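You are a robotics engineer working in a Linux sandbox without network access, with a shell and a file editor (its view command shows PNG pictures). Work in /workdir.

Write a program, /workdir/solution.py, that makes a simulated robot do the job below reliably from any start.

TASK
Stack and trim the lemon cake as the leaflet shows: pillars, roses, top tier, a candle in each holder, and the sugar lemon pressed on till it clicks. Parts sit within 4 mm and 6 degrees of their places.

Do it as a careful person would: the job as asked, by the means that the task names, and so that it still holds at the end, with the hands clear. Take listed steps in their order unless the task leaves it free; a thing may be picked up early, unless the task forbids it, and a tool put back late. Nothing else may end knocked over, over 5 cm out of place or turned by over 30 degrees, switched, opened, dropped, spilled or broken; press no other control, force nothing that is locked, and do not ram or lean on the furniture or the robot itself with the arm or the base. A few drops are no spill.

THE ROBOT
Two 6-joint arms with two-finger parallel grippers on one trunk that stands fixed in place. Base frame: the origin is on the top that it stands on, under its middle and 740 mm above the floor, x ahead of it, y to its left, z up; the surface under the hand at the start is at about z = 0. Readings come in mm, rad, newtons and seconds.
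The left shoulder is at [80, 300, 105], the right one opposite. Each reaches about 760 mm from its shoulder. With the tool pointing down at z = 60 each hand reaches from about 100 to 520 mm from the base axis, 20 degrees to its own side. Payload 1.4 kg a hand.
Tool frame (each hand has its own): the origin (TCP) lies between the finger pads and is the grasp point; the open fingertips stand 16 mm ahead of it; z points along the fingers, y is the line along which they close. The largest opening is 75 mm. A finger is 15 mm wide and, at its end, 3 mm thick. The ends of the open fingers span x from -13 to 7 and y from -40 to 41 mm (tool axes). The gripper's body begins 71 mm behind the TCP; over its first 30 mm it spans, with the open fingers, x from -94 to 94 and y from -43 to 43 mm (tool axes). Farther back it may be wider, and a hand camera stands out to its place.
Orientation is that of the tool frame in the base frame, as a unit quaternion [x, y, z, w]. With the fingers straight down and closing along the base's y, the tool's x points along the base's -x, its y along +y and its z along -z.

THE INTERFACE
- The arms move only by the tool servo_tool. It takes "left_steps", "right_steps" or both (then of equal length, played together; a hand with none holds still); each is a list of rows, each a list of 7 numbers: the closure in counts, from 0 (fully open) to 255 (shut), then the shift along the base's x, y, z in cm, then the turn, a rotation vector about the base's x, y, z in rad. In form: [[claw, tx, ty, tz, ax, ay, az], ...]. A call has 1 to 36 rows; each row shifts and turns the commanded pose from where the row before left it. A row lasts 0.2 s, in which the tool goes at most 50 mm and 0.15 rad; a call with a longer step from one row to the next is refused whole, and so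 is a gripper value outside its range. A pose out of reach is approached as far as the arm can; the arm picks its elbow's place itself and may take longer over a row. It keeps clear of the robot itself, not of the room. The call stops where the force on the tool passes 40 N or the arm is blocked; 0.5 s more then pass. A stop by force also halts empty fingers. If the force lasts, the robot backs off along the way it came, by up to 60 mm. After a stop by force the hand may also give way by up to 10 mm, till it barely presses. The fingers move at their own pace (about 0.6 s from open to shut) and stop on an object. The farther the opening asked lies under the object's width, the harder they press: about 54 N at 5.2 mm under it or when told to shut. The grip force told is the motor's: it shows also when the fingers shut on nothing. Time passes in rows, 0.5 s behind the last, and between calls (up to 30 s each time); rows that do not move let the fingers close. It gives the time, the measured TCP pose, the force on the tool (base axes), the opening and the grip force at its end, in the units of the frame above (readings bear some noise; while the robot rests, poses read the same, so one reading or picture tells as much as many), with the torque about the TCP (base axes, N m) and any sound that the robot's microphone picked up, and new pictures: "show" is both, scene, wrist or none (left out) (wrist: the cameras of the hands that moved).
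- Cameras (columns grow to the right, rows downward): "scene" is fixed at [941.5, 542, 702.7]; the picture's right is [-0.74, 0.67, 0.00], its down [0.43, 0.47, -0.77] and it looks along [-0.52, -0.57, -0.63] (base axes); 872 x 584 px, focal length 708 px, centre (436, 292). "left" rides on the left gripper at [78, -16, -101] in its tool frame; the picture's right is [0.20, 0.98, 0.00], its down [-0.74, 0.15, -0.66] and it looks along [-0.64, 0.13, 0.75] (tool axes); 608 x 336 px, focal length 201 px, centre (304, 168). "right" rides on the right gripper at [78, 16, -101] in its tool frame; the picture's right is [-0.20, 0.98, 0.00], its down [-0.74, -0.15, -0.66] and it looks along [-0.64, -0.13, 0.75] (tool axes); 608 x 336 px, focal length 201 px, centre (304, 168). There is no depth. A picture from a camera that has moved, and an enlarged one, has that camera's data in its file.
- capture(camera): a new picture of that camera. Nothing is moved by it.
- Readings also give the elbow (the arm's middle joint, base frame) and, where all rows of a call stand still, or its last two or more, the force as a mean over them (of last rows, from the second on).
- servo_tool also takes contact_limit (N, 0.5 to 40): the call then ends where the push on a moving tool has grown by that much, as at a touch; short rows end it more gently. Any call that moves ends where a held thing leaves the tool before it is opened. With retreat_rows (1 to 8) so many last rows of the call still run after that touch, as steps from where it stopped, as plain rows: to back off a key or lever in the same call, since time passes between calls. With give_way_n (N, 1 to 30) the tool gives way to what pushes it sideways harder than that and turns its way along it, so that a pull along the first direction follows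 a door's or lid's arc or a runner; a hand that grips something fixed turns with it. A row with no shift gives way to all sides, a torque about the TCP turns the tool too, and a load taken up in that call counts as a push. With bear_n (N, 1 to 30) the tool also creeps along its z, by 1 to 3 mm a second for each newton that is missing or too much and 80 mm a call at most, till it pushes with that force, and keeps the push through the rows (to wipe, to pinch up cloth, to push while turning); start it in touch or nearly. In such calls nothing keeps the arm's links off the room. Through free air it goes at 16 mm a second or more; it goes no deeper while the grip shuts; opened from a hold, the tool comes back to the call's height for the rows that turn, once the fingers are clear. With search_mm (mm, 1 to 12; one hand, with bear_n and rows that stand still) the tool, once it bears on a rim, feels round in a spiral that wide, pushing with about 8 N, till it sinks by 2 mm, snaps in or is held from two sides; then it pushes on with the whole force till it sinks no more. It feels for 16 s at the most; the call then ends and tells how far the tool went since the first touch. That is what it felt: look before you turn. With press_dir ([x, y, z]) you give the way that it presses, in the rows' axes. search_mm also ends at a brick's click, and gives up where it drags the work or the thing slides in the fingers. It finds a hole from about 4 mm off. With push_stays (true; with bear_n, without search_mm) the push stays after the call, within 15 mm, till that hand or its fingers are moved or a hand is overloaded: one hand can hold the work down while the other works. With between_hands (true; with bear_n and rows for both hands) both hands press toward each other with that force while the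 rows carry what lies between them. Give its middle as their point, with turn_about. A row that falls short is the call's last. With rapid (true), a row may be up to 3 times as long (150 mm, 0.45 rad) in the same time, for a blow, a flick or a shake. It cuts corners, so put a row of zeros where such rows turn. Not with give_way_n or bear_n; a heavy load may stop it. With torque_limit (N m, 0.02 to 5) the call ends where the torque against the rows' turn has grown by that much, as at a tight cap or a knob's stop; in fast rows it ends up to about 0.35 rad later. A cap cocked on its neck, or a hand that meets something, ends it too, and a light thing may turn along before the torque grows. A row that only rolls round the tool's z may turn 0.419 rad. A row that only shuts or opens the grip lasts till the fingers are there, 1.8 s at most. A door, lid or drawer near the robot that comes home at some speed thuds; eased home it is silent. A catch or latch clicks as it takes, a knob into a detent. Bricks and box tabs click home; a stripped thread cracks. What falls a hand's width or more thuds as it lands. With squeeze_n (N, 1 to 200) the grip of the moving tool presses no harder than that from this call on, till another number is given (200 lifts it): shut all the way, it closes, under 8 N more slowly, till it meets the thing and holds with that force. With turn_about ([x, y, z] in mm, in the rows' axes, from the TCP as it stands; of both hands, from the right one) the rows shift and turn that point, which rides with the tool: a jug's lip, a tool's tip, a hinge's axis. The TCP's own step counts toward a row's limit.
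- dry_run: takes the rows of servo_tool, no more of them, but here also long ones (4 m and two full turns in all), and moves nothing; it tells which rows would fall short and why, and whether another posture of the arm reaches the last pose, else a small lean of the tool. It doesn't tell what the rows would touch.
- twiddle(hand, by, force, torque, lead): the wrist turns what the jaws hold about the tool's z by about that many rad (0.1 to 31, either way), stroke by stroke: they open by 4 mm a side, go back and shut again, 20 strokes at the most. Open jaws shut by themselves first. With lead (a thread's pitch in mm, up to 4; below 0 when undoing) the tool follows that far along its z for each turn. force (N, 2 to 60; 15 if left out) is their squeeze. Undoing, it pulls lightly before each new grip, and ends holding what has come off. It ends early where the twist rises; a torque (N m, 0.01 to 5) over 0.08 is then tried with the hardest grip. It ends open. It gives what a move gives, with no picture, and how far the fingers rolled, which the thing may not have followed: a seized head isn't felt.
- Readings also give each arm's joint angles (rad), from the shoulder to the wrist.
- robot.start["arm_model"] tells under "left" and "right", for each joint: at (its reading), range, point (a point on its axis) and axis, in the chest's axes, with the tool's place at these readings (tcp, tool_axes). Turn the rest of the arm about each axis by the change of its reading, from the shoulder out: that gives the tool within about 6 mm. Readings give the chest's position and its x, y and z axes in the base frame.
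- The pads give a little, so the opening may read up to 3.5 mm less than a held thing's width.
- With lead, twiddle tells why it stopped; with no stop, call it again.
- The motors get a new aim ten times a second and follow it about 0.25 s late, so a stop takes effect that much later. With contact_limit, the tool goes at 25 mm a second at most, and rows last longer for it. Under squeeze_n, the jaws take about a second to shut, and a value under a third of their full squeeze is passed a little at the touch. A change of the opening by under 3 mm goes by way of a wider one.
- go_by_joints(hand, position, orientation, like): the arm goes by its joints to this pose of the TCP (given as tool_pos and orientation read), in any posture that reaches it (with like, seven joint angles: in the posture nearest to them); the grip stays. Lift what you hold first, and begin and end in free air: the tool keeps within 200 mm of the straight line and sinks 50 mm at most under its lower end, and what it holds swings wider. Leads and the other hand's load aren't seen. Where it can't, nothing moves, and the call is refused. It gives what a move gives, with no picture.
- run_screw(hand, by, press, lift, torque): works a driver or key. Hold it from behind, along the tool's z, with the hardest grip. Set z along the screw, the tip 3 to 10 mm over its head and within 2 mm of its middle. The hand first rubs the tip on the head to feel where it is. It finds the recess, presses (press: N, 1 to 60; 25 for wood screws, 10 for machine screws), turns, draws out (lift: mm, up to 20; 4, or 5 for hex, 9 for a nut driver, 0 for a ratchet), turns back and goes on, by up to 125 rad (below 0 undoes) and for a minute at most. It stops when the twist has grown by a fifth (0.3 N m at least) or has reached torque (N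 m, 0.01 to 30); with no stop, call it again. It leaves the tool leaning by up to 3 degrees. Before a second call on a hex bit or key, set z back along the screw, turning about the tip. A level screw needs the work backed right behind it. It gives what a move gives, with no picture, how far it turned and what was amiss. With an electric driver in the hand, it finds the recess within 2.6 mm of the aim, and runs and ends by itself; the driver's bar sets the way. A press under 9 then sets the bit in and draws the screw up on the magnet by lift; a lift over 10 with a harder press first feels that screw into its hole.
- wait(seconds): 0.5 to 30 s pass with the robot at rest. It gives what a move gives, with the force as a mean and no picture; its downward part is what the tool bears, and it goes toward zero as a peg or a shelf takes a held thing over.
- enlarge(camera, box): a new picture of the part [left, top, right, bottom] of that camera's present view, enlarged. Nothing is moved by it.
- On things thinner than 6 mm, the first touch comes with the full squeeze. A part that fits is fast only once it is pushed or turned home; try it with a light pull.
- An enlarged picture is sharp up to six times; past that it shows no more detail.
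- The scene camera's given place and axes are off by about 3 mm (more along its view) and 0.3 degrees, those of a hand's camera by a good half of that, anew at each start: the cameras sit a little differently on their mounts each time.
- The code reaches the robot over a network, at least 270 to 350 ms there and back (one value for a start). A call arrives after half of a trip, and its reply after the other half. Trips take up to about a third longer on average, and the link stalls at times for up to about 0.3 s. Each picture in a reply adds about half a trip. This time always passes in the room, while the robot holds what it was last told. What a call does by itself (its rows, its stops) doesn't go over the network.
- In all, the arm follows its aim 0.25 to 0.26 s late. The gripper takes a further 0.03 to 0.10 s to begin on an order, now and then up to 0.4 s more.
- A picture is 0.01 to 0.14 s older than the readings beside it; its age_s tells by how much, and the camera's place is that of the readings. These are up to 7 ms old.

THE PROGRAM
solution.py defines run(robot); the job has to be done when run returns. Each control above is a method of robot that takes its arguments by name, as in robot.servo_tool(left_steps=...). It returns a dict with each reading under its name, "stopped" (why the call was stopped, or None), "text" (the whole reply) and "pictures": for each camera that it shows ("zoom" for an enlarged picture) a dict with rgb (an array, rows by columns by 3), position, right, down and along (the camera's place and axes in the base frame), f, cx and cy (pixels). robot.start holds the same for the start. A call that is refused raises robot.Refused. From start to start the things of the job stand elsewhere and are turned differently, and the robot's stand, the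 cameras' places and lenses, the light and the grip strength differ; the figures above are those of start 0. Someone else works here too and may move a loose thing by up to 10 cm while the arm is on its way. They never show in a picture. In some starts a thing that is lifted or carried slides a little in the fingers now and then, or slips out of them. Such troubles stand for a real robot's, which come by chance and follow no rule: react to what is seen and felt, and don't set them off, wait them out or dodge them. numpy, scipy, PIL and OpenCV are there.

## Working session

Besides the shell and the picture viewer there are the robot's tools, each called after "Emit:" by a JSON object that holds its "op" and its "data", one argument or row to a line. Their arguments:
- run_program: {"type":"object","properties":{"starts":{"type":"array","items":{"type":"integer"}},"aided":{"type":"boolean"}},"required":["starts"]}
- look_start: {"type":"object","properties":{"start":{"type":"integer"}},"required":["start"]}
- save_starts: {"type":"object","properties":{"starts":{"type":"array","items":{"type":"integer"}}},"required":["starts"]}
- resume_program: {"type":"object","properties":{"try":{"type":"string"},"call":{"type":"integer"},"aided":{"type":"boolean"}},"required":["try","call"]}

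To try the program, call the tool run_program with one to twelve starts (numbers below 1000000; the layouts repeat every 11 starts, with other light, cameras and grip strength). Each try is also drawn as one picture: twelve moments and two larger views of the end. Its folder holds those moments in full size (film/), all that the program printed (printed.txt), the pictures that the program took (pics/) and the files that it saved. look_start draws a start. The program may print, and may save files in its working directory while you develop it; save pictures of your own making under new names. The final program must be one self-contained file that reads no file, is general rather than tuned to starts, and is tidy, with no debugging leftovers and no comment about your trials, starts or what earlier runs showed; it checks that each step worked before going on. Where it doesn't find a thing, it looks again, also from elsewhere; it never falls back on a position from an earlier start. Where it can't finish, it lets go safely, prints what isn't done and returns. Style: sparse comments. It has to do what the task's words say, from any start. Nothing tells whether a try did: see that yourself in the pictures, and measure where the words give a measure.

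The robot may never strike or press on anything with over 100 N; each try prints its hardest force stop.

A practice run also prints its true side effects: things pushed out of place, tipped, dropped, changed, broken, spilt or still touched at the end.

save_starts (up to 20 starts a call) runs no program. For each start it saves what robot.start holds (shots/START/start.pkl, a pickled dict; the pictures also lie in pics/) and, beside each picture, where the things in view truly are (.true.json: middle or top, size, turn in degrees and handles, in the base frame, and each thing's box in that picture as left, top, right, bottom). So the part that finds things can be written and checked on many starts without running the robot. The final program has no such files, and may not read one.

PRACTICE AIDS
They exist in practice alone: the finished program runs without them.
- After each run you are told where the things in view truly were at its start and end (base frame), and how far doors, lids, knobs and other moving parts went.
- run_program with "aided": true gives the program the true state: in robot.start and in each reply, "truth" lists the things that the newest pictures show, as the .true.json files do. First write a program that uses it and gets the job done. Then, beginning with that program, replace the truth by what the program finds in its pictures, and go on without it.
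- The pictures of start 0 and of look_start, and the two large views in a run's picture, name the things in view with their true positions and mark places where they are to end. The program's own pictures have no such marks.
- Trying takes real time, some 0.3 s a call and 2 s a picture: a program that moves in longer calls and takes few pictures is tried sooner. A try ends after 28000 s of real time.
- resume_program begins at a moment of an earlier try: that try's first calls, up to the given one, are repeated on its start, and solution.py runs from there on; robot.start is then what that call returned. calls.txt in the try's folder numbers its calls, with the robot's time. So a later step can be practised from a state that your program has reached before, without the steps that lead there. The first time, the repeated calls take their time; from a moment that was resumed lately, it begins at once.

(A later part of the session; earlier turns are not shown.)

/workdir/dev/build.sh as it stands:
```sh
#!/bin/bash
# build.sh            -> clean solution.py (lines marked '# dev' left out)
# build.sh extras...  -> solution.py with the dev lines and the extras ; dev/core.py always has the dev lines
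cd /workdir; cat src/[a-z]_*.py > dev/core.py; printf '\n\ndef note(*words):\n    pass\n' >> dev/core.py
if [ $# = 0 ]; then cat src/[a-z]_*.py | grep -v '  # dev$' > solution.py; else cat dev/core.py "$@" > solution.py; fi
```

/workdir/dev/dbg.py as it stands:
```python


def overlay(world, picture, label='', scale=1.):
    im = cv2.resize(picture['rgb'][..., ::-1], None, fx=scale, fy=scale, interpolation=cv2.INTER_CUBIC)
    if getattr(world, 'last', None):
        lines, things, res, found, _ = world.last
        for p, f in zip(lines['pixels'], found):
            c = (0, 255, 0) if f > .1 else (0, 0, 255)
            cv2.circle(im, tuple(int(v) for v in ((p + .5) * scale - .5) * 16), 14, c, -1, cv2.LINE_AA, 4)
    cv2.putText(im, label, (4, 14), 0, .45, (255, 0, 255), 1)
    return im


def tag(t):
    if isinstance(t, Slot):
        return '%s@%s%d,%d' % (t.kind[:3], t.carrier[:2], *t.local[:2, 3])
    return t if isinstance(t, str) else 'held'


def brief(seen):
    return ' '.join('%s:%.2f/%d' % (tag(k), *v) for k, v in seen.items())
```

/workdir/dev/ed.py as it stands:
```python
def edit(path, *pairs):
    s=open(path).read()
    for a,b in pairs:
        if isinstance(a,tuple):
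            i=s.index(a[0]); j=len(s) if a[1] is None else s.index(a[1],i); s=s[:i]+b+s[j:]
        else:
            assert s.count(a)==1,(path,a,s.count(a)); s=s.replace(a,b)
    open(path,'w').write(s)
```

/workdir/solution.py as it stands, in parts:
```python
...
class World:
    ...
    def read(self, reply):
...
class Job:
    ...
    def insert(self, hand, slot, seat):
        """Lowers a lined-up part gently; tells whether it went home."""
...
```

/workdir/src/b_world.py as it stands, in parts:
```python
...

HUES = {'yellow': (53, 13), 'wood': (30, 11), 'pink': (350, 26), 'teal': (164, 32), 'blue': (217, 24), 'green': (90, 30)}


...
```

```bash
cd /workdir && cat src/d_plan.py
```

```text
# ---------------------------------------------------------------- planning

class Kind:
    """How a kind of part is handled.

    It is grasped `height` above its seat and `depth` ahead of the TCP, its lower end is at `tip`,
    and if it falls it comes to lie at one of the tilts in `rests`.
    """

    def __init__(self, width, height, depth, tip, squeeze, rests):
        self.width, self.height, self.depth, self.tip, self.squeeze = width, height, depth, tip, squeeze
        self.rests = rests

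    def grip(self, pitch):
        """The part in the tool frame."""
        axes = aimed(0 * pitch, pitch)
        return inverse(frame(self.height * UP - self.depth * axes[..., 2], axes))


KINDS = {'pillar': Kind(21, 42, 4, -30, 30, [1.57]), 'rose': Kind(23.5, 12, 8, -18, 25, [1.15, 1.57]),
         'holder': Kind(16.5, 11.5, 9, -18, 25, [1.25, 1.57]), 'candle': Kind(8, 48, 6, 0, 25, [1.57]),
         'tier': Kind(14, TIER_TOP + 17, 6, -TIER_PEG, 200, [0]), 'lemon': Kind(28, 19, 4, 0, 40, [0, 1.57])}
PITCHES = np.radians(np.arange(0, 81, 5))
HEADINGS = np.radians(np.arange(0, 360, 5))
PICK_GAP, DROP_GAP = 9, 6
UPPER_ARM_HALF = (12, 26), (11, 25)
LEAFLET_RIM = np.vstack([grid([210], np.arange(148.5, 0, -12), [0]), grid(np.arange(198, 0, -12), [148.5], [0])])


def box_gap(beyond):
    """The distance from a box, from how far a point lies beyond it along each axis."""
    return norm(np.maximum(beyond, 0)) + np.minimum(beyond.max(-1), 0)


def hand_points(hand, width, fine=True):
    """Points on the fingers, and on the gripper's body and camera, in the tool frame."""
    fingers = []
    for z in np.r_[np.arange(16, -30, -4 if fine else -15), np.arange(-30, -67, -7 if fine else -18)]:
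        back, thick = np.interp(z, [-60, -40, 16], [-92, -56, -6]), np.interp(z, [-56, -10, 16], [23, 7.5, 3])
        xs = np.linspace(back, 7, int((7 - back) / ((5 if z > -30 else 12) if fine else 25)) + 2)
        ys = np.linspace(0, thick, int(thick / 6) + 2) + width / 2
        for x, y in ((xs, ys[[0, -1]]), ([7], ys[1:-1])):
            fingers.append(grid(x, np.r_[-y, y], [z]))
    cube = apply(camera_mount(hand), grid((-13, 0, 13), (-13, 0, 13), (-26, -13, 1)))
    body = [grid((-94, -45, 8), np.linspace(-45, 45, 11 if fine else 5), (-68, -88)), cube if fine else cube[::2],
            np.linspace([-15, 0, -104], cube.mean(0) + [0, 0, 6], 14 if fine else 6), ring(38, 8, -135) - [44, 0, 0]]
    return np.vstack([f.reshape(-1, 3) for f in fingers]), np.vstack(body)


def hand_hull(hand, width):
    points = np.vstack(hand_points(hand, width, False))
    return np.vstack([points[ConvexHull(points).vertices], points[::5]])


def part_points(kind):
    drums = [p.drum for p in SHAPES[kind] if p.drum]
    return np.vstack([ring(r, 16 if r > 30 else 4, z) for r, low, high in drums for z in (low, high)])


class Planner:
    """Chooses grasps and ways that keep the arms clear of everything on the table."""

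    def __init__(self, world):
        self.world = world
        self.failures = []
        self.berth = {hand: 0 for hand in HANDS}

    def obstacles(self, without=None):
        """Upright drums (x, y, radius, top, broad) and boards, leaving out what the fingers are to grasp."""
        world, drums = self.world, []
        grasped = (without, world.askew) if without else ()
        for thing, pieces in world.things():
            x, y, z = world.pose(thing)[:3, 3]
            sizes = [p.drum for p in pieces if p.drum and (thing not in grasped or p.drum[0] > 30)]
            drums += [(x, y, r, z + top, r > 30) for r, _, top in sizes
                      if not any(R >= r and T >= top and (R, T) != (r, top) for R, _, T in sizes)]
        boards = [(inverse(world.pose(name)), box) for name, box in BOARDS.items()]
        beyond = BOARDS['block'][0, 0] - 60  # other people's things may stand past the block
        boards.append((boards[1][0], np.array([[beyond - 300, -300, 0], [beyond, 300, 90]])))
        return np.array(drums, np.float32), boards

    @staticmethod
    def room(points, obstacles, allowance=0.):
        """The least distance of each set of points from the things; `allowance` is added over broad tops."""
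        drums, boards = obstacles
        points = np.float32(points)
        x, y, z = np.moveaxis(points, -1, 0).copy()
        least = z.min(-1)
        low, high = np.array([x.min(), y.min(), z.min()]) - 40, np.array([x.max(), y.max()]) + 40

        def gap(aside, above):
            outside = np.hypot(np.maximum(aside, 0), np.maximum(above, 0))
            return (outside + np.minimum(np.maximum(aside, above), 0)).min(-1)
        for cx, cy, radius, top, broad in drums:
            if top > low[2] and low[0] - radius < cx < high[0] + radius and low[1] - radius < cy < high[1] + radius:
                least = np.minimum(least, gap(np.hypot(x - cx, y - cy) - radius, z - top) + allowance * broad)
        for T, box in boards:
            if box[1, 2] > low[2]:
                middle, half = box.mean(0), np.ptp(box, axis=0) / 2
                u, v = (abs(T[k, 0] * x + T[k, 1] * y + T[k, 3] - middle[k]) - half[k] for k in (0, 1))
                least = np.minimum(least, gap(np.maximum(u, v), z - box[1, 2]) + allowance)
        return least

    def leaflet_room(self, hand, tools, points):
        """The least distance of the arm, and of some points, from the leaflet; below 0 where they cut into it."""
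        world = self.world
        q = backward(world.base[hand], tools)
        elbow, wrist, centre, _ = links(q)
        sheet = inverse(planar(world.leaflet) @ LEAFLET_AXES @ frame([0, LEAFLET_SIZE[1] / 2, 0]))
        swung = sheet @ frame(world.base[hand], turn(2, q[..., 0]))
        rim = LEAFLET_RIM * [np.sign(world.base[hand][1]), 1, 1]
        upper = apply(inverse(swung @ frame(SHOULDER, turn(1, q[..., 1]))), rim)
        along = np.clip(upper[..., 2], 0, UPPER_ARM + 20)
        sides = [abs(upper[..., k]) - np.interp(along, (160, 200), half) for k, half in enumerate(UPPER_ARM_HALF)]
        least = (box_gap(np.stack([*sides, abs(upper[..., 2] - along)], -1)) - 14).min(-1)
        t, elbow = np.linspace(0, 1, 8)[:, None], elbow[..., None, :]
        bones = [elbow + .7 * t * (SHOULDER - elbow), elbow + t * (wrist[..., None, :] - elbow), centre[..., None, :]]
        half, radii = np.array([*LEAFLET_SIZE, 0]) / 2, [25] * 8 + [35] * 7 + [45] * 2
        least = np.minimum(least, (box_gap(abs(apply(swung, np.concatenate(bones, -2))) - half) - radii).min(-1))
        rest = box_gap(abs(apply(sheet, points) + 50 * UP) - half - 50 * UP).min(-1)
        return np.minimum(least - self.berth[hand], rest)

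    @staticmethod
    def leaflet_cost(room):
        return np.maximum(0, 14 - room) ** 2 / 25 + np.maximum(0, 5 - room) ** 2 / 3

    def joint_cost(self, hand, q):
        """The cost of nearness to the joints' ends, both as the motors read and as the arm truly stands."""
        both = np.stack([q, backward(self.world.base[hand], self.world.tool(hand, q=q))])
        margin = np.minimum(both - JOINT_LOW, JOINT_HIGH - both).min(0)
        return np.where(margin.min(-1) < .04, np.inf, (np.maximum(0, 1 - margin / .22) ** 2).sum(-1) * 6)

    def grasps(self, slot, grips, headings):
        """Tool frames on the part in a slot, for each grip and heading, with the fingertips kept above its floor."""
        tools = self.world.pose(slot) @ frame([0, 0, 0], turn(2, headings)) @ inverse(grips)[..., None, :, :]
        lowest = apply(tools, grid((-6, 7), (-10, 10), [16]))[..., 2].min(-1)
        return raised(tools, np.maximum(0, slot.floor + .7 - lowest))

    def stations(self, hand, slot, grips, headings, width, obstacles):
        """The cost of working at a slot, for each grip and heading."""
        world = self.world
        tools = raised(self.grasps(slot, grips, headings).reshape(-1, 1, 4, 4), np.array([0, .5, 1]) * (slot.depth + 6))
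        q = world.joints(hand, tools)
        cost = self.joint_cost(hand, q).max(1) + .3 * (q[:, 0, 4:] ** 2).sum(1) + 200 * tools[:, 0, 2, 1] ** 2
        cost[(abs(tools[:, 0, 2, 1]) > .2) | (tools[:, 0, 2, 2] > 0)] = np.inf
        ok = np.isfinite(cost)
        if ok.any():
            fingers, body = (apply(tools[ok], p) for p in hand_points(hand, width))
            clear = np.minimum(self.room(fingers, obstacles, 7), self.room(body, obstacles) - 3).min(1)
            leaflet = self.leaflet_room(hand, tools[ok], apply(tools[ok], hand_hull(hand, width))).min(1)
            cost[ok] += np.where((clear < 0) | (leaflet < -15), np.inf, np.maximum(0, 9 - clear) ** 2 / 4)
            cost[ok] += self.leaflet_cost(leaflet)
        return cost.reshape(len(grips), -1)

    def table(self, hand, slot, gap):
        """The cost of each pitch and heading at a slot, dearer near those that have failed there."""
        kind = KINDS[slot.kind]
        cost = self.stations(hand, slot, kind.grip(PITCHES), HEADINGS, kind.width + gap, self.obstacles(slot))
        degrees = np.degrees(PITCHES)[:, None]
        for pitch in (failure[2] for failure in self.failures if failure[:2] == (hand, slot)):
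            cost += 2 + 6 * np.exp(-((PITCHES[:, None] - pitch) / .15) ** 2)
        return cost + (np.maximum(0, degrees - 38) / 22) ** 2 + (np.maximum(0, 25 - degrees) / 12) ** 2

    @staticmethod
    def leg(source, picks, drops):
        """The cheapest (cost, pitch, heading at the source) for one carry, from the tables of its two ends."""
        if source.kind == 'tier':
            drops = np.tile(drops.reshape(len(PITCHES), 4, -1).min(1), 4)
        else:
            drops = drops.min(1, keepdims=True)
        total = picks + drops
        i, j = np.unravel_index(total.argmin(), total.shape)
        return total[i, j], PITCHES[i], HEADINGS[j]

    def route(self, sources, target, spare):
        """The first carry (hand, source, slot, pitch, heading) of the best way to fill `target`, if there is one.

        Where no direct carry is good, the part is set down in a spare slot and grasped anew from there.
        """
        tables = {}

        def best(hand, source, slot):
            for key in ((hand, source, PICK_GAP), (hand, slot, DROP_GAP)):
                if key not in tables:
                    tables[key] = self.table(*key)
            cost, pitch, heading = self.leg(source, tables[hand, source, PICK_GAP], tables[hand, slot, DROP_GAP])
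            return cost, hand, source, slot, pitch, heading

        def cheapest(starts, slot):
            return min((best(hand, source, slot) for hand in HANDS for source in starts), key=lambda leg: leg[0])
        choice = cheapest(sources, target)
        for via in spare:
            if choice[0] > 7:
                first = cheapest(sources, via)
                cost = first[0] + cheapest([via], target)[0] + 5
                if cost < choice[0]:
                    choice = (cost,) + first[1:]
        note('ROUTE', target.kind, choice[1], choice[0], np.degrees(choice[4]), *choice[2:4])  # dev
        return choice[1:] if np.isfinite(choice[0]) else None

    def drop(self, hand, slot):
        """The cost of setting the held part into a slot, and the best turn about its own axis for that."""
        headings = np.radians(np.arange(0, 360, 90 if slot.kind == 'tier' else 1))
        width = KINDS[slot.kind].width + DROP_GAP
        costs = self.stations(hand, slot, self.world.in_hand(hand)[None], headings, width, self.obstacles())[0]
        return costs.min(), headings[costs.argmin()]

    def refuge(self, hand, slots):
        """The slot in which the held part is most easily set down, to be grasped anew."""
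        failed = [failure[1] for failure in self.failures if failure[0] == hand]
        return min(slots, key=lambda slot: self.drop(hand, slot)[0] + 15 * failed.count(slot))

    def clearance(self, hand, q, width, obstacles, fine=False):
        """Distances from the things and from the leaflet, for motor readings q, with what the hand holds."""
        world = self.world
        tools = world.tool(hand, q=q)
        fingers, body = hand_points(hand, width, fine)
        if hand in world.held:
            fingers = np.vstack([fingers, apply(world.in_hand(hand), part_points(world.held[hand][0]))])
        points = apply(tools, np.vstack([fingers, body]))
        return self.room(points, obstacles), self.leaflet_room(hand, tools, apply(tools, hand_hull(hand, width)))

    def lookout(self, hand, low, width, obstacles):
        """Motor readings well clear above the tool frame `low`, with a free straight way down to it."""
        world = self.world
        ahead = low[:3, 1] @ turn(2, np.pi / 2)
        options = grid((25, 40, 55, 70, 85), (-15, 0, 20, 45), (-.2, 0, .2, .4))
        tilts = Rotation.from_rotvec(-options[:, 2:] * low[:3, 1]).as_matrix()
        q = world.joints(hand, frame(low[:3, 3] + options[:, :1] * UP - options[:, 1:2] * ahead, tilts @ low[:3, :3]))
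        start = world.joints(hand, low)
        t = np.linspace(.1, 1, 8)
        clear, leaflet = self.clearance(hand, start + t[:, None] * (q - start)[:, None], width, obstacles, True)
        cost = (np.maximum(0, 6 + 6 * t - clear) ** 2).max(1) / 2 + np.maximum(0, 28 - clear[:, -1]) ** 2 / 60
        cost += self.leaflet_cost(leaflet.min(1)) + self.joint_cost(hand, q) + abs(options) @ [.01, .015, 2]
        return q[cost.argmin()] if np.isfinite(cost.min()) else start

    def viewpoint(self, hand, point):
        """Motor readings, well clear of everything, at which a hand's camera has a point in view."""
        world = self.world
        out = point - world.base[hand]
        options = grid(np.arange(-3, 4) * .25, np.arange(-2, 3) * .25, (-40, 0, 40, 80))
        heading, pitch = np.arctan2(out[1], out[0]) + options[:, 0], .35 + options[:, 1]
        axes, sight = aimed(heading, pitch), aimed(heading, pitch + .35)[..., 2]
        q = world.joints(hand, frame(point - (280 + options[:, 2:]) * sight - axes @ camera_mount(hand)[:3, 3], axes))
        clear = np.minimum(*self.clearance(hand, q, 40, self.obstacles()))
        cost = self.joint_cost(hand, q) + np.maximum(0, 50 - clear) / 5 + abs(options) @ [1, 2, .01]
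        return q[cost.argmin()]

    def resting_place(self, hand):
        """A tool frame at which the held part lies low on a free spot of the table."""
        world, kind = self.world, self.world.held[hand][0]
        reach, heading, pitch = grid((190, 230, 270, 310), np.arange(-4, 5) * .2, np.arange(-4, 14) * .1).T
        tools = frame(world.base[hand] + reach[:, None] * turn(2, heading)[..., 0], aimed(heading, pitch))
        part = apply(world.in_hand(hand), part_points(kind))
        tools = raised(tools, 1 - apply(tools, np.vstack([part, hand_hull(hand, world.width[hand])]))[..., 2].min(1))
        clear, leaflet = self.clearance(hand, world.joints(hand, raised(tools, 20)), 75, self.obstacles())
        cost = self.joint_cost(hand, world.joints(hand, tools)) + apply(tools, part)[..., 2].mean(1) / 3 + abs(heading)
        return tools[(cost + np.maximum(0, 16 - clear) * 3 + self.leaflet_cost(leaflet - 25)).argmin()]

    def way(self, hand, goal, width):
        """Motor readings to pass through on the way to `goal`, and how much room that way lacks."""
        world, obstacles = self.world, self.obstacles()
        start = world.q[hand]
        t = np.linspace(0, 1, 28)
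        blend = np.array([np.interp(t, [0, .3, .7, 1], row) for row in np.eye(4)]).T
        ends = self.clearance(hand, np.array([start, goal]), width, obstacles)
        wanted = [np.minimum(want, np.minimum(end[0] + 80 * t, end[1] + 80 * (1 - t)) - 1)
                  for end, want in zip(ends, (25, 20))]
        mean, count = start + np.outer([.3, .7], goal - start), 1
        spread = wide = np.tile([.15, .25, .25, .3, .2, .2], (2, 1))
        for stage in range(19):
            vias = np.clip(mean + spread * world.rng.normal(size=(count, 2, 6)), JOINT_LOW + .05, JOINT_HIGH - .05)
            vias[0] = mean
            corners = np.concatenate([np.tile(start, (count, 1, 1)), vias, np.tile(goal, (count, 1, 1))], 1)
            found = self.clearance(hand, blend @ corners, width, obstacles)
            lack = np.maximum(0, np.maximum(wanted[0] - found[0], wanted[1] - found[1]))
            length = norm(np.diff(corners, axis=1) * [1, 1, 1, .6, .4, .3]).sum(1)
            order = np.argsort(lack.max(1) + lack.mean(1) + 6 * length)
            mean, worst, count = vias[order[0]], lack[order[0]].max(), 60
            if stage % 6:
                spread = .3 * spread + .7 * np.sqrt(((vias[order[:8]] - mean) ** 2).mean(0))
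            elif worst < 3 + stage / 2:
                break
            else:
                spread = wide
        return [*mean, goal], worst
```

```bash
cd /workdir && bash dev/build.sh && python -c "import ast;ast.parse(open('solution.py').read())" && wc -l solution.py && awk 'length>120{print FILENAME": "FNR}' solution.py; grep -n 'note(\|traceback\|# dev' solution.py; (python -m pyflakes solution.py 2>/dev/null || true); rm -rf /tmp/src_028; cp -r src /tmp/src_028; cp solution.py /tmp/solution_028.py
```

```text
1727 solution.py
solution.py: 234
```

```bash
cd /workdir && python - <<'E'
import sys; sys.path.insert(0,'dev')
from ed import edit
edit('src/b_world.py', ("""HUES = {'yellow': (53, 13), 'wood': (30, 11), 'pink': (350, 26), 'teal': (164, 32), 'blue': (217, 24), 'green': (90, 30)}""",
"""HUES = {'yellow': (53, 13), 'wood': (30, 11), 'pink': (350, 26),
        'teal': (164, 32), 'blue': (217, 24), 'green': (90, 30)}"""))
E
bash dev/build.sh && python -c "import ast;ast.parse(open('solution.py').read())" && awk 'length>120{print FILENAME": "FNR}' solution.py; rm -rf /tmp/src_028; cp -r src /tmp/src_028; cp solution.py /tmp/solution_028.py; md5sum solution.py
```

```text
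6128cb533f8380335f4287c9d97c335c  solution.py
```

Emit:
{"op": "run_program", "data": {
  "starts": [77,78,79,80,81,82,83,85,86,87,95]
}}

```text
start 77: the program ran to its end; ended at 1182 s after 670 calls; force stops 0; side effects: none; picture: runs/028_start77/film.png
truly, at the start (base frame, mm): bottom cake tier middle [467.0, -14.0, 33.0], turned 82.0 degrees; cake pillar middle [444.0, -275.0, 49.0], turned 97.0 degrees; cake pillar middle [438.0, -220.0, 49.0], turned 97.0 degrees; cake pillar middle [385.0, -282.0, 49.0], turned 97.0 degrees; cake pillar middle [378.0, -228.0, 49.0], turned 97.0 degrees; sugar rose middle [509.0, 185.0, 25.0], turned 85.0 degrees; sugar rose middle [515.0, 255.0, 25.0], turned 85.0 degrees; sugar rose middle [521.0, 325.0, 25.0], turned 85.0 degrees; sugar rose middle [460.0, 190.0, 25.0], turned 85.0 degrees; sugar rose middle [465.0, 259.0, 25.0], turned 85.0 degrees; sugar rose middle [471.0, 329.0, 25.0], turned 85.0 degrees; top cake tier middle [467.0, -378.0, 82.0], turned 97.0 degrees; candle holder middle [406.0, 182.0, 22.0], turned 85.0 degrees; cake candle middle [356.0, 186.0, 38.0], turned 85.0 degrees; candle holder middle [410.0, 236.0, 22.0], turned 85.0 degrees; cake candle middle [361.0, 241.0, 38.0], turned 85.0 degrees
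truly, at the end (base frame, mm): bottom cake tier middle [467.0, -14.0, 33.0], turned 82.0 degrees; cake pillar middle [443.0, 18.0, 79.0], turned -168.0 degrees; cake pillar middle [491.0, -46.0, 79.0], turned -172.0 degrees; cake pillar middle [499.0, 10.0, 79.0], turned -140.0 degrees; sugar rose middle [477.0, 55.0, 66.0], turned 68.0 degrees; sugar rose middle [412.0, 29.0, 66.0], turned 69.0 degrees; sugar rose middle [532.0, 12.0, 66.0], turned -13.0 degrees; sugar rose middle [522.0, -57.0, 66.0], turned 141.0 degrees; sugar rose middle [403.0, -41.0, 66.0], turned 81.0 degrees; sugar rose middle [458.0, -83.0, 66.0], turned 61.0 degrees; top cake tier middle [466.0, -14.0, 159.0], turned 172.0 degrees; candle holder middle [462.0, -48.0, 164.0], turned -1.0 degrees; cake candle middle [500.0, -19.0, 200.0], turned 124.0 degrees; candle holder middle [471.0, 19.0, 164.0], turned 110.0 degrees; cake candle middle [433.0, -10.0, 200.0], turned 124.0 degrees; candle holder middle [433.0, -10.0, 164.0], turned 104.0 degrees

start 78: the program ran to its end; ended at 1209 s after 701 calls; force stops 0; side effects: none; picture: runs/028_start78/film.png
truly, at the start (base frame, mm): bottom cake tier middle [501.0, 70.0, 33.0], turned 79.0 degrees; cake pillar middle [448.0, -232.0, 49.0], turned 92.0 degrees; cake pillar middle [446.0, -177.0, 49.0], turned 92.0 degrees; cake pillar middle [388.0, -234.0, 49.0], turned 92.0 degrees; cake pillar middle [386.0, -179.0, 49.0], turned 92.0 degrees; sugar rose middle [514.0, 294.0, 25.0], turned 81.0 degrees; sugar rose middle [525.0, 363.0, 25.0], turned 81.0 degrees; sugar rose middle [537.0, 432.0, 25.0], turned 81.0 degrees; sugar rose middle [465.0, 302.0, 25.0], turned 81.0 degrees; sugar rose middle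 [476.0, 371.0, 25.0], turned 81.0 degrees; sugar rose middle [487.0, 440.0, 25.0], turned 81.0 degrees; top cake tier middle [461.0, -337.0, 82.0], turned 92.0 degrees; candle holder middle [410.0, 299.0, 22.0], turned 81.0 degrees; cake candle middle [361.0, 307.0, 38.0], turned 81.0 degrees; candle holder middle [419.0, 353.0, 22.0], turned 81.0 degrees; cake candle middle [370.0, 361.0, 38.0], turned 81.0 degrees
truly, at the end (base frame, mm): bottom cake tier middle [501.0, 71.0, 33.0], turned 79.0 degrees; cake pillar middle [480.0, 104.0, 79.0], turned 109.0 degrees; cake pillar middle [524.0, 37.0, 79.0], turned -177.0 degrees; cake pillar middle [535.0, 93.0, 79.0], turned 128.0 degrees; sugar rose middle [567.0, 94.0, 66.0], turned 62.0 degrees; sugar rose middle [449.0, 116.0, 66.0], turned 42.0 degrees; sugar rose middle [554.0, 25.0, 66.0], turned 128.0 degrees; sugar rose middle [516.0, 139.0, 66.0], turned 33.0 degrees; sugar rose middle [435.0, 49.0, 66.0], turned 60.0 degrees; top cake tier middle [503.0, 71.0, 159.0], turned -101.0 degrees; candle holder middle [469.0, 78.0, 164.0], turned 1.0 degrees; cake candle middle [469.0, 78.0, 200.0], turned 127.0 degrees; candle holder middle [495.0, 37.0, 164.0], turned -1.0 degrees; cake candle middle [495.0, 37.0, 200.0], turned -32.0 degrees; candle holder middle [510.0, 104.0, 164.0], turned -2.0 degrees; cake candle middle [510.0, 105.0, 200.0], turned 96.0 degrees

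start 79: the program ran to its end; ended at 39 s after 16 calls; force stops 0; side effects: none; picture: runs/028_start79/film.png
truly, at the start (base frame, mm): bottom cake tier middle [397.0, 141.0, 33.0], turned 87.0 degrees; cake pillar middle [400.0, -131.0, 49.0], turned 105.0 degrees; cake pillar middle [386.0, -78.0, 49.0], turned 105.0 degrees; cake pillar middle [342.0, -146.0, 49.0], turned 105.0 degrees; cake pillar middle [328.0, -93.0, 49.0], turned 105.0 degrees; sugar rose middle [467.0, 341.0, 25.0], turned 80.0 degrees; sugar rose middle [479.0, 410.0, 25.0], turned 80.0 degrees; sugar rose middle [491.0, 479.0, 25.0], turned 80.0 degrees; sugar rose middle [418.0, 349.0, 25.0], turned 80.0 degrees; sugar rose middle [430.0, 418.0, 25.0], turned 80.0 degrees; sugar rose middle [441.0, 487.0, 25.0], turned 80.0 degrees; top cake tier middle [437.0, -230.0, 82.0], turned 105.0 degrees; candle holder middle [364.0, 346.0, 22.0], turned 80.0 degrees; cake candle middle [314.0, 354.0, 38.0], turned 80.0 degrees; candle holder middle [373.0, 400.0, 22.0], turned 80.0 degrees; cake candle middle [323.0, 408.0, 38.0], turned 80.0 degrees
truly, at the end (base frame, mm): bottom cake tier middle [397.0, 141.0, 33.0], turned 87.0 degrees; cake pillar middle [400.0, -131.0, 49.0], turned 105.0 degrees; cake pillar middle [386.0, -78.0, 49.0], turned 105.0 degrees; cake pillar middle [342.0, -146.0, 49.0], turned 105.0 degrees; cake pillar middle [328.0, -93.0, 49.0], turned 105.0 degrees; sugar rose middle [467.0, 341.0, 25.0], turned 80.0 degrees; sugar rose middle [479.0, 410.0, 25.0], turned 80.0 degrees; sugar rose middle [491.0, 479.0, 25.0], turned 80.0 degrees; sugar rose middle [418.0, 349.0, 25.0], turned 80.0 degrees; sugar rose middle [430.0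, 418.0, 25.0], turned 80.0 degrees; sugar rose middle [441.0, 487.0, 25.0], turned 80.0 degrees; top cake tier middle [437.0, -230.0, 82.0], turned 105.0 degrees; candle holder middle [364.0, 346.0, 22.0], turned 80.0 degrees; cake candle middle [314.0, 354.0, 38.0], turned 80.0 degrees; candle holder middle [373.0, 400.0, 22.0], turned 80.0 degrees; cake candle middle [323.0, 408.0, 38.0], turned 80.0 degrees
Stopped: the cake was not found
Not done: pillar (4 of 4 not in place)
Not done: rose (6 of 6 not in place)
Not done: tier (1 of 1 not in place)
Not done: holder (4 of 4 not in place)
Not done: candle (4 of 4 not in place)
Not done: lemon (1 of 1 not in place)

start 80: the program ran to its end; ended at 1152 s after 668 calls; force stops 0; side effects: none; picture: runs/028_start80/film.png
truly, at the start (base frame, mm): bottom cake tier middle [474.0, -37.0, 33.0], turned 63.0 degrees; cake pillar middle [424.0, -320.0, 49.0], turned 82.0 degrees; cake pillar middle [432.0, -266.0, 49.0], turned 82.0 degrees; cake pillar middle [365.0, -312.0, 49.0], turned 82.0 degrees; cake pillar middle [372.0, -257.0, 49.0], turned 82.0 degrees; sugar rose middle [520.0, 182.0, 25.0], turned 82.0 degrees; sugar rose middle [529.0, 251.0, 25.0], turned 82.0 degrees; sugar rose middle [539.0, 321.0, 25.0], turned 82.0 degrees; sugar rose middle [470.0, 189.0, 25.0], turned 82.0 degrees; sugar rose middle [480.0, 258.0, 25.0], turned 82.0 degrees; sugar rose middle [490.0, 328.0, 25.0], turned 82.0 degrees; top cake tier middle [419.0, -426.0, 82.0], turned 82.0 degrees; candle holder middle [416.0, 184.0, 22.0], turned 82.0 degrees; cake candle middle [366.0, 191.0, 38.0], turned 82.0 degrees; candle holder middle [424.0, 238.0, 22.0], turned 82.0 degrees; cake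 candle middle [374.0, 245.0, 38.0], turned 82.0 degrees
truly, at the end (base frame, mm): bottom cake tier middle [474.0, -37.0, 33.0], turned 63.0 degrees; cake pillar middle [513.0, -24.0, 79.0], turned 164.0 degrees; cake pillar middle [462.0, 2.0, 79.0], turned 175.0 degrees; sugar rose middle [512.0, -96.0, 66.0], turned 27.0 degrees; sugar rose middle [436.0, 21.0, 66.0], turned 50.0 degrees; sugar rose middle [404.0, -41.0, 66.0], turned 35.0 degrees; sugar rose middle [505.0, 25.0, 66.0], turned 43.0 degrees; sugar rose middle [544.0, -32.0, 66.0], turned 71.0 degrees; sugar rose middle [443.0, -100.0, 66.0], turned -4.0 degrees; top cake tier middle [475.0, -37.0, 159.0], turned 63.0 degrees; candle holder middle [505.0, -53.0, 164.0], turned 123.0 degrees; cake candle middle [491.0, -8.0, 200.0], turned 1.0 degrees; candle holder middle [460.0, -68.0, 164.0], turned -12.0 degrees; cake candle middle [445.0, -22.0, 200.0], turned -14.0 degrees; candle holder middle [445.0, -22.0, 164.0], turned 67.0 degrees; cake candle middle [460.0, -69.0, 200.0], turned -26.0 degrees

start 81: the program ran to its end; ended at 1410 s after 830 calls; force stops 0; side effects: none; picture: runs/028_start81/film.png
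truly, at the start (base frame, mm): bottom cake tier middle [489.0, -43.0, 33.0], turned 73.0 degrees; cake pillar middle [427.0, -294.0, 49.0], turned 101.0 degrees; cake pillar middle [417.0, -240.0, 49.0], turned 101.0 degrees; cake pillar middle [368.0, -306.0, 49.0], turned 101.0 degrees; cake pillar middle [358.0, -252.0, 49.0], turned 101.0 degrees; sugar rose middle [539.0, 196.0, 25.0], turned 101.0 degrees; sugar rose middle [526.0, 265.0, 25.0], turned 101.0 degrees; sugar rose middle [513.0, 334.0, 25.0], turned 101.0 degrees; sugar rose middle [490.0, 187.0, 25.0], turned 101.0 degrees; sugar rose middle [477.0, 256.0, 25.0], turned 101.0 degrees; sugar rose middle [464.0, 325.0, 25.0], turned 101.0 degrees; top cake tier middle [456.0, -396.0, 82.0], turned 101.0 degrees; candle holder middle [440.0, 165.0, 22.0], turned 101.0 degrees; cake candle middle [391.0, 156.0, 38.0], turned 101.0 degrees; candle holder middle [430.0, 219.0, 22.0], turned 101.0 degrees; cake candle middle [380.0, 210.0, 38.0], turned 101.0 degrees
truly, at the end (base frame, mm): bottom cake tier middle [489.0, -42.0, 33.0], turned 72.0 degrees; cake pillar middle [525.0, -24.0, 79.0], turned -130.0 degrees; cake pillar middle [508.0, -78.0, 79.0], turned -157.0 degrees; sugar rose middle [421.0, -57.0, 66.0], turned 25.0 degrees; sugar rose middle [443.0, 9.0, 66.0], turned 81.0 degrees; sugar rose middle [469.0, -109.0, 66.0], turned 108.0 degrees; sugar rose middle [511.0, 24.0, 66.0], turned 76.0 degrees; sugar rose middle [557.0, -27.0, 66.0], turned 157.0 degrees; sugar rose middle [537.0, -94.0, 66.0], turned -176.0 degrees; top cake tier middle [490.0, -43.0, 159.0], turned 163.0 degrees; candle holder middle [522.0, -54.0, 164.0], turned 127.0 degrees; cake candle middle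 [480.0, -76.0, 200.0], turned -2.0 degrees; candle holder middle [458.0, -34.0, 164.0], turned 97.0 degrees; cake candle middle [522.0, -54.0, 200.0], turned -3.0 degrees; candle holder middle [480.0, -76.0, 164.0], turned 99.0 degrees; cake candle middle [500.0, -12.0, 200.0], turned 134.0 degrees

start 82: the program ran to its end; ended at 1392 s after 828 calls; force stops 0; side effects: none; picture: runs/028_start82/film.png
truly, at the start (base frame, mm): bottom cake tier middle [487.0, -89.0, 33.0], turned 75.0 degrees; cake pillar middle [461.0, -340.0, 49.0], turned 92.0 degrees; cake pillar middle [459.0, -285.0, 49.0], turned 92.0 degrees; cake pillar middle [401.0, -343.0, 49.0], turned 92.0 degrees; cake pillar middle [399.0, -288.0, 49.0], turned 92.0 degrees; sugar rose middle [517.0, 211.0, 25.0], turned 77.0 degrees; sugar rose middle [532.0, 279.0, 25.0], turned 77.0 degrees; sugar rose middle [548.0, 347.0, 25.0], turned 77.0 degrees; sugar rose middle [468.0, 222.0, 25.0], turned 77.0 degrees; sugar rose middle [484.0, 290.0, 25.0], turned 77.0 degrees; sugar rose middle [499.0, 358.0, 25.0], turned 77.0 degrees; top cake tier middle [475.0, -445.0, 82.0], turned 92.0 degrees; candle holder middle [414.0, 221.0, 22.0], turned 77.0 degrees; cake candle middle [365.0, 232.0, 38.0], turned 77.0 degrees; candle holder middle [426.0, 275.0, 22.0], turned 77.0 degrees; cake candle middle [377.0, 286.0, 38.0], turned 77.0 degrees
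truly, at the end (base frame, mm): bottom cake tier middle [488.0, -89.0, 33.0], turned 75.0 degrees; cake pillar middle [522.0, -69.0, 79.0], turned 149.0 degrees; cake pillar middle [508.0, -123.0, 79.0], turned 98.0 degrees; cake pillar middle [453.0, -109.0, 79.0], turned 59.0 degrees; sugar rose middle [538.0, -138.0, 66.0], turned 117.0 degrees; sugar rose middle [438.0, -40.0, 66.0], turned -14.0 degrees; sugar rose middle [420.0, -107.0, 66.0], turned 13.0 degrees; sugar rose middle [470.0, -156.0, 66.0], turned 43.0 degrees; sugar rose middle [505.0, -21.0, 66.0], turned 30.0 degrees; sugar rose middle [556.0, -70.0, 66.0], turned -34.0 degrees; top cake tier middle [487.0, -89.0, 159.0], turned 166.0 degrees; candle holder middle [520.0, -98.0, 164.0], turned -3.0 degrees; cake candle middle [454.0, -81.0, 200.0], turned 108.0 degrees; candle holder middle [496.0, -57.0, 164.0], turned -28.0 degrees; cake candle middle [496.0, -57.0, 200.0], turned 89.0 degrees; candle holder middle [454.0, -81.0, 164.0], turned 72.0 degrees

start 83: the program ran to its end; ended at 1145 s after 662 calls; force stops 0; side effects: none; picture: runs/028_start83/film.png
truly, at the start (base frame, mm): bottom cake tier middle [446.0, -28.0, 33.0], turned 94.0 degrees; cake pillar middle [432.0, -276.0, 49.0], turned 93.0 degrees; cake pillar middle [430.0, -221.0, 49.0], turned 93.0 degrees; cake pillar middle [372.0, -279.0, 49.0], turned 93.0 degrees; cake pillar middle [370.0, -224.0, 49.0], turned 93.0 degrees; sugar rose middle [546.0, 187.0, 25.0], turned 100.0 degrees; sugar rose middle [533.0, 256.0, 25.0], turned 100.0 degrees; sugar rose middle [520.0, 325.0, 25.0], turned 100.0 degrees; sugar rose middle [496.0, 178.0, 25.0], turned 100.0 degrees; sugar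 rose middle [484.0, 247.0, 25.0], turned 100.0 degrees; sugar rose middle [471.0, 315.0, 25.0], turned 100.0 degrees; top cake tier middle [447.0, -381.0, 82.0], turned 93.0 degrees; candle holder middle [447.0, 156.0, 22.0], turned 100.0 degrees; cake candle middle [397.0, 147.0, 38.0], turned 100.0 degrees; candle holder middle [437.0, 210.0, 22.0], turned 100.0 degrees; cake candle middle [387.0, 201.0, 38.0], turned 100.0 degrees
truly, at the end (base frame, mm): bottom cake tier middle [445.0, -28.0, 33.0], turned 94.0 degrees; cake pillar middle [472.0, 3.0, 79.0], turned 99.0 degrees; cake pillar middle [476.0, -54.0, 79.0], turned 175.0 degrees; cake pillar middle [415.0, -1.0, 79.0], turned -172.0 degrees; sugar rose middle [440.0, 42.0, 66.0], turned 80.0 degrees; sugar rose middle [451.0, -97.0, 66.0], turned 99.0 degrees; sugar rose middle [503.0, 12.0, 66.0], turned 36.0 degrees; sugar rose middle [388.0, -67.0, 66.0], turned 95.0 degrees; sugar rose middle [382.0, 2.0, 66.0], turned 104.0 degrees; sugar rose middle [508.0, -58.0, 66.0], turned 11.0 degrees; top cake tier middle [446.0, -28.0, 159.0], turned -176.0 degrees; candle holder middle [444.0, 7.0, 164.0], turned 109.0 degrees; cake candle middle [480.0, -25.0, 200.0], turned 138.0 degrees; candle holder middle [412.0, -30.0, 164.0], turned 104.0 degrees; cake candle middle [449.0, -62.0, 200.0], turned 131.0 degrees; candle holder middle [449.0, -62.0, 164.0], turned 175.0 degrees

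start 85: the program ran to its end; ended at 1297 s after 756 calls; force stops 0; side effects: none; picture: runs/028_start85/film.png
truly, at the start (base frame, mm): bottom cake tier middle [466.0, -78.0, 33.0], turned 83.0 degrees; cake pillar middle [448.0, -336.0, 49.0], turned 88.0 degrees; cake pillar middle [450.0, -281.0, 49.0], turned 88.0 degrees; cake pillar middle [388.0, -334.0, 49.0], turned 88.0 degrees; cake pillar middle [390.0, -279.0, 49.0], turned 88.0 degrees; sugar rose middle [541.0, 171.0, 25.0], turned 94.0 degrees; sugar rose middle [537.0, 241.0, 25.0], turned 94.0 degrees; sugar rose middle [533.0, 311.0, 25.0], turned 94.0 degrees; sugar rose middle [491.0, 168.0, 25.0], turned 94.0 degrees; sugar rose middle [487.0, 238.0, 25.0], turned 94.0 degrees; sugar rose middle [483.0, 308.0, 25.0], turned 94.0 degrees; top cake tier middle [455.0, -441.0, 82.0], turned 88.0 degrees; candle holder middle [439.0, 153.0, 22.0], turned 94.0 degrees; cake candle middle [389.0, 150.0, 38.0], turned 94.0 degrees; candle holder middle [436.0, 208.0, 22.0], turned 94.0 degrees; cake candle middle [386.0, 204.0, 38.0], turned 94.0 degrees
truly, at the end (base frame, mm): bottom cake tier middle [466.0, -78.0, 33.0], turned 83.0 degrees; cake pillar middle [498.0, -54.0, 79.0], turned 86.0 degrees; cake pillar middle [491.0, -110.0, 79.0], turned 91.0 degrees; cake pillar middle [434.0, -103.0, 79.0], turned 65.0 degrees; sugar rose middle [474.0, -9.0, 66.0], turned 69.0 degrees; sugar rose middle [410.0, -36.0, 66.0], turned 79.0 degrees; sugar rose middle [402.0, -105.0, 66.0], turned 58.0 degrees; sugar rose middle [530.0, -51.0, 66.0], turned -5.0 degrees; sugar rose middle [458.0, -147.0, 66.0], turned 90.0 degrees; sugar rose middle [522.0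, -120.0, 66.0], turned 57.0 degrees; top cake tier middle [466.0, -79.0, 159.0], turned 174.0 degrees; candle holder middle [463.0, -112.0, 164.0], turned 52.0 degrees; cake candle middle [463.0, -112.0, 200.0], turned 95.0 degrees; candle holder middle [469.0, -45.0, 164.0], turned 81.0 degrees; cake candle middle [469.0, -45.0, 200.0], turned 101.0 degrees; candle holder middle [433.0, -75.0, 164.0], turned 134.0 degrees

start 86: the program ran to its end; ended at 1199 s after 682 calls; force stops 0; side effects: none; picture: runs/028_start86/film.png
truly, at the start (base frame, mm): bottom cake tier middle [475.0, -15.0, 33.0], turned 108.0 degrees; cake pillar middle [452.0, -324.0, 49.0], turned 94.0 degrees; cake pillar middle [449.0, -269.0, 49.0], turned 94.0 degrees; cake pillar middle [392.0, -328.0, 49.0], turned 94.0 degrees; cake pillar middle [389.0, -273.0, 49.0], turned 94.0 degrees; sugar rose middle [517.0, 220.0, 25.0], turned 77.0 degrees; sugar rose middle [532.0, 288.0, 25.0], turned 77.0 degrees; sugar rose middle [548.0, 357.0, 25.0], turned 77.0 degrees; sugar rose middle [468.0, 231.0, 25.0], turned 77.0 degrees; sugar rose middle [484.0, 300.0, 25.0], turned 77.0 degrees; sugar rose middle [499.0, 368.0, 25.0], turned 77.0 degrees; top cake tier middle [469.0, -428.0, 82.0], turned 94.0 degrees; candle holder middle [414.0, 231.0, 22.0], turned 77.0 degrees; cake candle middle [365.0, 242.0, 38.0], turned 77.0 degrees; candle holder middle [426.0, 285.0, 22.0], turned 77.0 degrees; cake candle middle [377.0, 296.0, 38.0], turned 77.0 degrees
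truly, at the end (base frame, mm): bottom cake tier middle [476.0, -15.0, 33.0], turned 108.0 degrees; cake pillar middle [511.0, -33.0, 79.0], turned 130.0 degrees; cake pillar middle [457.0, -50.0, 79.0], turned 67.0 degrees; sugar rose middle [523.0, 37.0, 66.0], turned -37.0 degrees; sugar rose middle [407.0, 0.0, 66.0], turned 23.0 degrees; sugar rose middle [429.0, -66.0, 66.0], turned 50.0 degrees; sugar rose middle [544.0, -29.0, 66.0], turned -29.0 degrees; sugar rose middle [498.0, -81.0, 66.0], turned 68.0 degrees; sugar rose middle [454.0, 52.0, 66.0], turned 35.0 degrees; top cake tier middle [475.0, -15.0, 159.0], turned 108.0 degrees; candle holder middle [486.0, -48.0, 164.0], turned -37.0 degrees; cake candle middle [443.0, -25.0, 200.0], turned -26.0 degrees; candle holder middle [443.0, -26.0, 164.0], turned -45.0 degrees; cake candle middle [466.0, 17.0, 200.0], turned -37.0 degrees; candle holder middle [465.0, 17.0, 164.0], turned 47.0 degrees; cake candle middle [486.0, -48.0, 200.0], turned 64.0 degrees

start 87: the program ran to its end; ended at 1033 s after 626 calls; force stops 0; side effects: none; picture: runs/028_start87/film.png
truly, at the start (base frame, mm): bottom cake tier middle [408.0, 66.0, 33.0], turned 86.0 degrees; cake pillar middle [420.0, -182.0, 49.0], turned 98.0 degrees; cake pillar middle [413.0, -127.0, 49.0], turned 98.0 degrees; cake pillar middle [361.0, -189.0, 49.0], turned 98.0 degrees; cake pillar middle [354.0, -135.0, 49.0], turned 98.0 degrees; sugar rose middle [534.0, 266.0, 25.0], turned 86.0 degrees; sugar rose middle [539.0, 335.0, 25.0], turned 86.0 degrees; sugar rose middle [544.0, 405.0, 25.0], turned 86.0 degrees; sugar rose middle [484.0, 269.0, 25.0], turned 86.0 degrees; sugar rose middle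 [489.0, 339.0, 25.0], turned 86.0 degrees; sugar rose middle [494.0, 409.0, 25.0], turned 86.0 degrees; top cake tier middle [444.0, -284.0, 82.0], turned 98.0 degrees; candle holder middle [430.0, 261.0, 22.0], turned 86.0 degrees; cake candle middle [380.0, 265.0, 38.0], turned 86.0 degrees; candle holder middle [434.0, 316.0, 22.0], turned 86.0 degrees; cake candle middle [384.0, 320.0, 38.0], turned 86.0 degrees
truly, at the end (base frame, mm): bottom cake tier middle [408.0, 66.0, 33.0], turned 86.0 degrees; cake pillar middle [379.0, 40.0, 79.0], turned 77.0 degrees; cake pillar middle [435.0, 37.0, 79.0], turned 95.0 degrees; cake pillar middle [438.0, 93.0, 79.0], turned 89.0 degrees; sugar rose middle [467.0, 27.0, 66.0], turned 50.0 degrees; sugar rose middle [413.0, 136.0, 66.0], turned 48.0 degrees; sugar rose middle [346.0, 35.0, 66.0], turned 98.0 degrees; sugar rose middle [403.0, -3.0, 66.0], turned 23.0 degrees; sugar rose middle [471.0, 97.0, 66.0], turned 77.0 degrees; top cake tier middle [408.0, 66.0, 159.0], turned 87.0 degrees; candle holder middle [410.0, 100.0, 164.0], turned 67.0 degrees; cake candle middle [375.0, 68.0, 200.0], turned -6.0 degrees; candle holder middle [407.0, 32.0, 164.0], turned 22.0 degrees; cake candle middle [410.0, 100.0, 200.0], turned -9.0 degrees; candle holder middle [375.0, 68.0, 164.0], turned 38.0 degrees; cake candle middle [407.0, 32.0, 200.0], turned -23.0 degrees

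start 95: the program ran to its end; ended at 1415 s after 808 calls; force stops 0; side effects: none; picture: runs/028_start95/film.png
truly, at the start (base frame, mm): bottom cake tier middle [491.0, -42.0, 33.0], turned 97.0 degrees; cake pillar middle [457.0, -304.0, 49.0], turned 117.0 degrees; cake pillar middle [431.0, -255.0, 49.0], turned 117.0 degrees; cake pillar middle [403.0, -332.0, 49.0], turned 117.0 degrees; cake pillar middle [378.0, -283.0, 49.0], turned 117.0 degrees; sugar rose middle [549.0, 169.0, 25.0], turned 99.0 degrees; sugar rose middle [538.0, 238.0, 25.0], turned 99.0 degrees; sugar rose middle [527.0, 307.0, 25.0], turned 99.0 degrees; sugar rose middle [499.0, 161.0, 25.0], turned 99.0 degrees; sugar rose middle [488.0, 230.0, 25.0], turned 99.0 degrees; sugar rose middle [477.0, 299.0, 25.0], turned 99.0 degrees; top cake tier middle [513.0, -393.0, 82.0], turned 117.0 degrees; candle holder middle [449.0, 140.0, 22.0], turned 99.0 degrees; cake candle middle [399.0, 133.0, 38.0], turned 99.0 degrees; candle holder middle [440.0, 195.0, 22.0], turned 99.0 degrees; cake candle middle [391.0, 187.0, 38.0], turned 99.0 degrees
truly, at the end (base frame, mm): bottom cake tier middle [492.0, -42.0, 33.0], turned 97.0 degrees; cake pillar middle [517.0, -10.0, 79.0], turned 155.0 degrees; cake pillar middle [524.0, -66.0, 79.0], turned 135.0 degrees; cake pillar middle [468.0, -74.0, 79.0], turned 83.0 degrees; sugar rose middle [436.0, -84.0, 66.0], turned 111.0 degrees; sugar rose middle [427.0, -15.0, 66.0], turned 89.0 degrees; sugar rose middle [548.0, 0.0, 66.0], turned 46.0 degrees; sugar rose middle [483.0, 27.0, 66.0], turned 25.0 degrees; sugar rose middle [501.0, -111.0, 66.0], turned 79.0 degrees; sugar rose middle [557.0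, -69.0, 66.0], turned 52.0 degrees; top cake tier middle [492.0, -42.0, 159.0], turned -173.0 degrees; candle holder middle [488.0, -9.0, 164.0], turned 57.0 degrees; cake candle middle [460.0, -47.0, 200.0], turned 126.0 degrees; candle holder middle [459.0, -47.0, 164.0], turned 99.0 degrees; cake candle middle [489.0, -9.0, 200.0], turned 14.0 degrees; candle holder middle [496.0, -76.0, 164.0], turned 139.0 degrees
```

```bash
cd /workdir; ls runs/028_start79 runs/028_start79/pics; cat runs/028_start79/calls.txt | cut -c1-200; cat dev/off.py
```

```text
runs/028_start79:
calls.txt
film
film.png
pics
printed.txt
solution.py

runs/028_start79/pics:
000_left.json
000_left.png
000_right.json
000_right.png
000_scene.json
000_scene.png
004_scene.json
004_scene.png
005_zoom.json
005_zoom.png
006_scene.json
006_scene.png
007_zoom.json
007_zoom.png
008_scene.json
008_scene.png
009_zoom.json
009_zoom.png
012_left.json
012_left.png
013_zoom.json
013_zoom.png
017_right.json
017_right.png
018_zoom.json
018_zoom.png
1 3.5 s servo_tool
2 6.9 s servo_tool
3 7.2 s capture
4 11.7 s enlarge
5 13.4 s capture
6 14.1 s enlarge
7 15.7 s capture
8 16.4 s enlarge
9 22.4 s servo_tool
10 22.7 s capture
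11 23.3 s enlarge
12 28.7 s servo_tool
13 32.9 s servo_tool
14 33.1 s capture
15 33.8 s enlarge
16 38.8 s servo_tool
import sys,json,glob,pickle,time; sys.path.insert(0,'/workdir/dev')
from core import *
exec(open('/workdir/dev/dbg.py').read())
np.set_printoptions(precision=2,suppress=True,linewidth=200)
def load(f):
    c={k:np.array(v) if isinstance(v,list) else v for k,v in json.load(open(f[:-4]+'.json')).items()}; c['rgb']=cv2.imread(f)[...,::-1].copy(); return c
def start(s): return pickle.load(open(f'/workdir/shots/{s}/start.pkl','rb'))
def truth(s):
    T=json.load(open(f'/workdir/shots/{s}/pics/000_scene.true.json'))['things']; g=lambda n:[t for t in T if t['name']==n]
    f=lambda n:np.r_[np.mean([t['centre'] for t in g(n)],0)[:2],np.radians(g(n)[0]['yaw'])]
    return dict(cake=f('bottom cake tier'),block=f('cake pillar'),tray=f('sugar rose'))
def fake(S,h,c,w):
    T=frame(c['position'],np.array([c['right'],c['down'],c['along']]).T)@inverse(camera_mount(h)); r=dict(S)
    r[h+'_tool_pos']=T[:3,3]; r[h+'_orientation']=Rotation.from_matrix(T[:3,:3]).as_quat(); r[h+'_grip_width']=w; return r
def sheet(ims,cols,out='/workdir/v/a.png'):
    h=max(i.shape[0] for i in ims); w=max(i.shape[1] for i in ims); M=np.zeros(((len(ims)+cols-1)//cols*h,cols*w,3),np.uint8)
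    for k,i in enumerate(ims): M[k//cols*h:k//cols*h+i.shape[0],k%cols*w:k%cols*w+i.shape[1]]=i
    cv2.imwrite(out,M)
def state(run,n,after=False):
    import os
    d=glob.glob(f'/workdir/runs/{run}*')[0]; W,name,pic,k,args,x=pickle.load(open(f'{d}/s{n:03d}.pkl','rb'))
    w=World(start(0)); stock,goal=W.pop('stock'),W.pop('goal'); W.pop('lost',0); w.__dict__.update(W)
    for mine,flags in ((w.stock,stock),(w.goal,goal)):
        for q in mine:
            for s,f in zip(mine[q],flags[q]): s.filled=f
    pic['rgb']=cv2.imread(f'{d}/i{k:03d}.png')[...,::-1].copy()
    if after: w.x=x
    return w,name,pic,args
```

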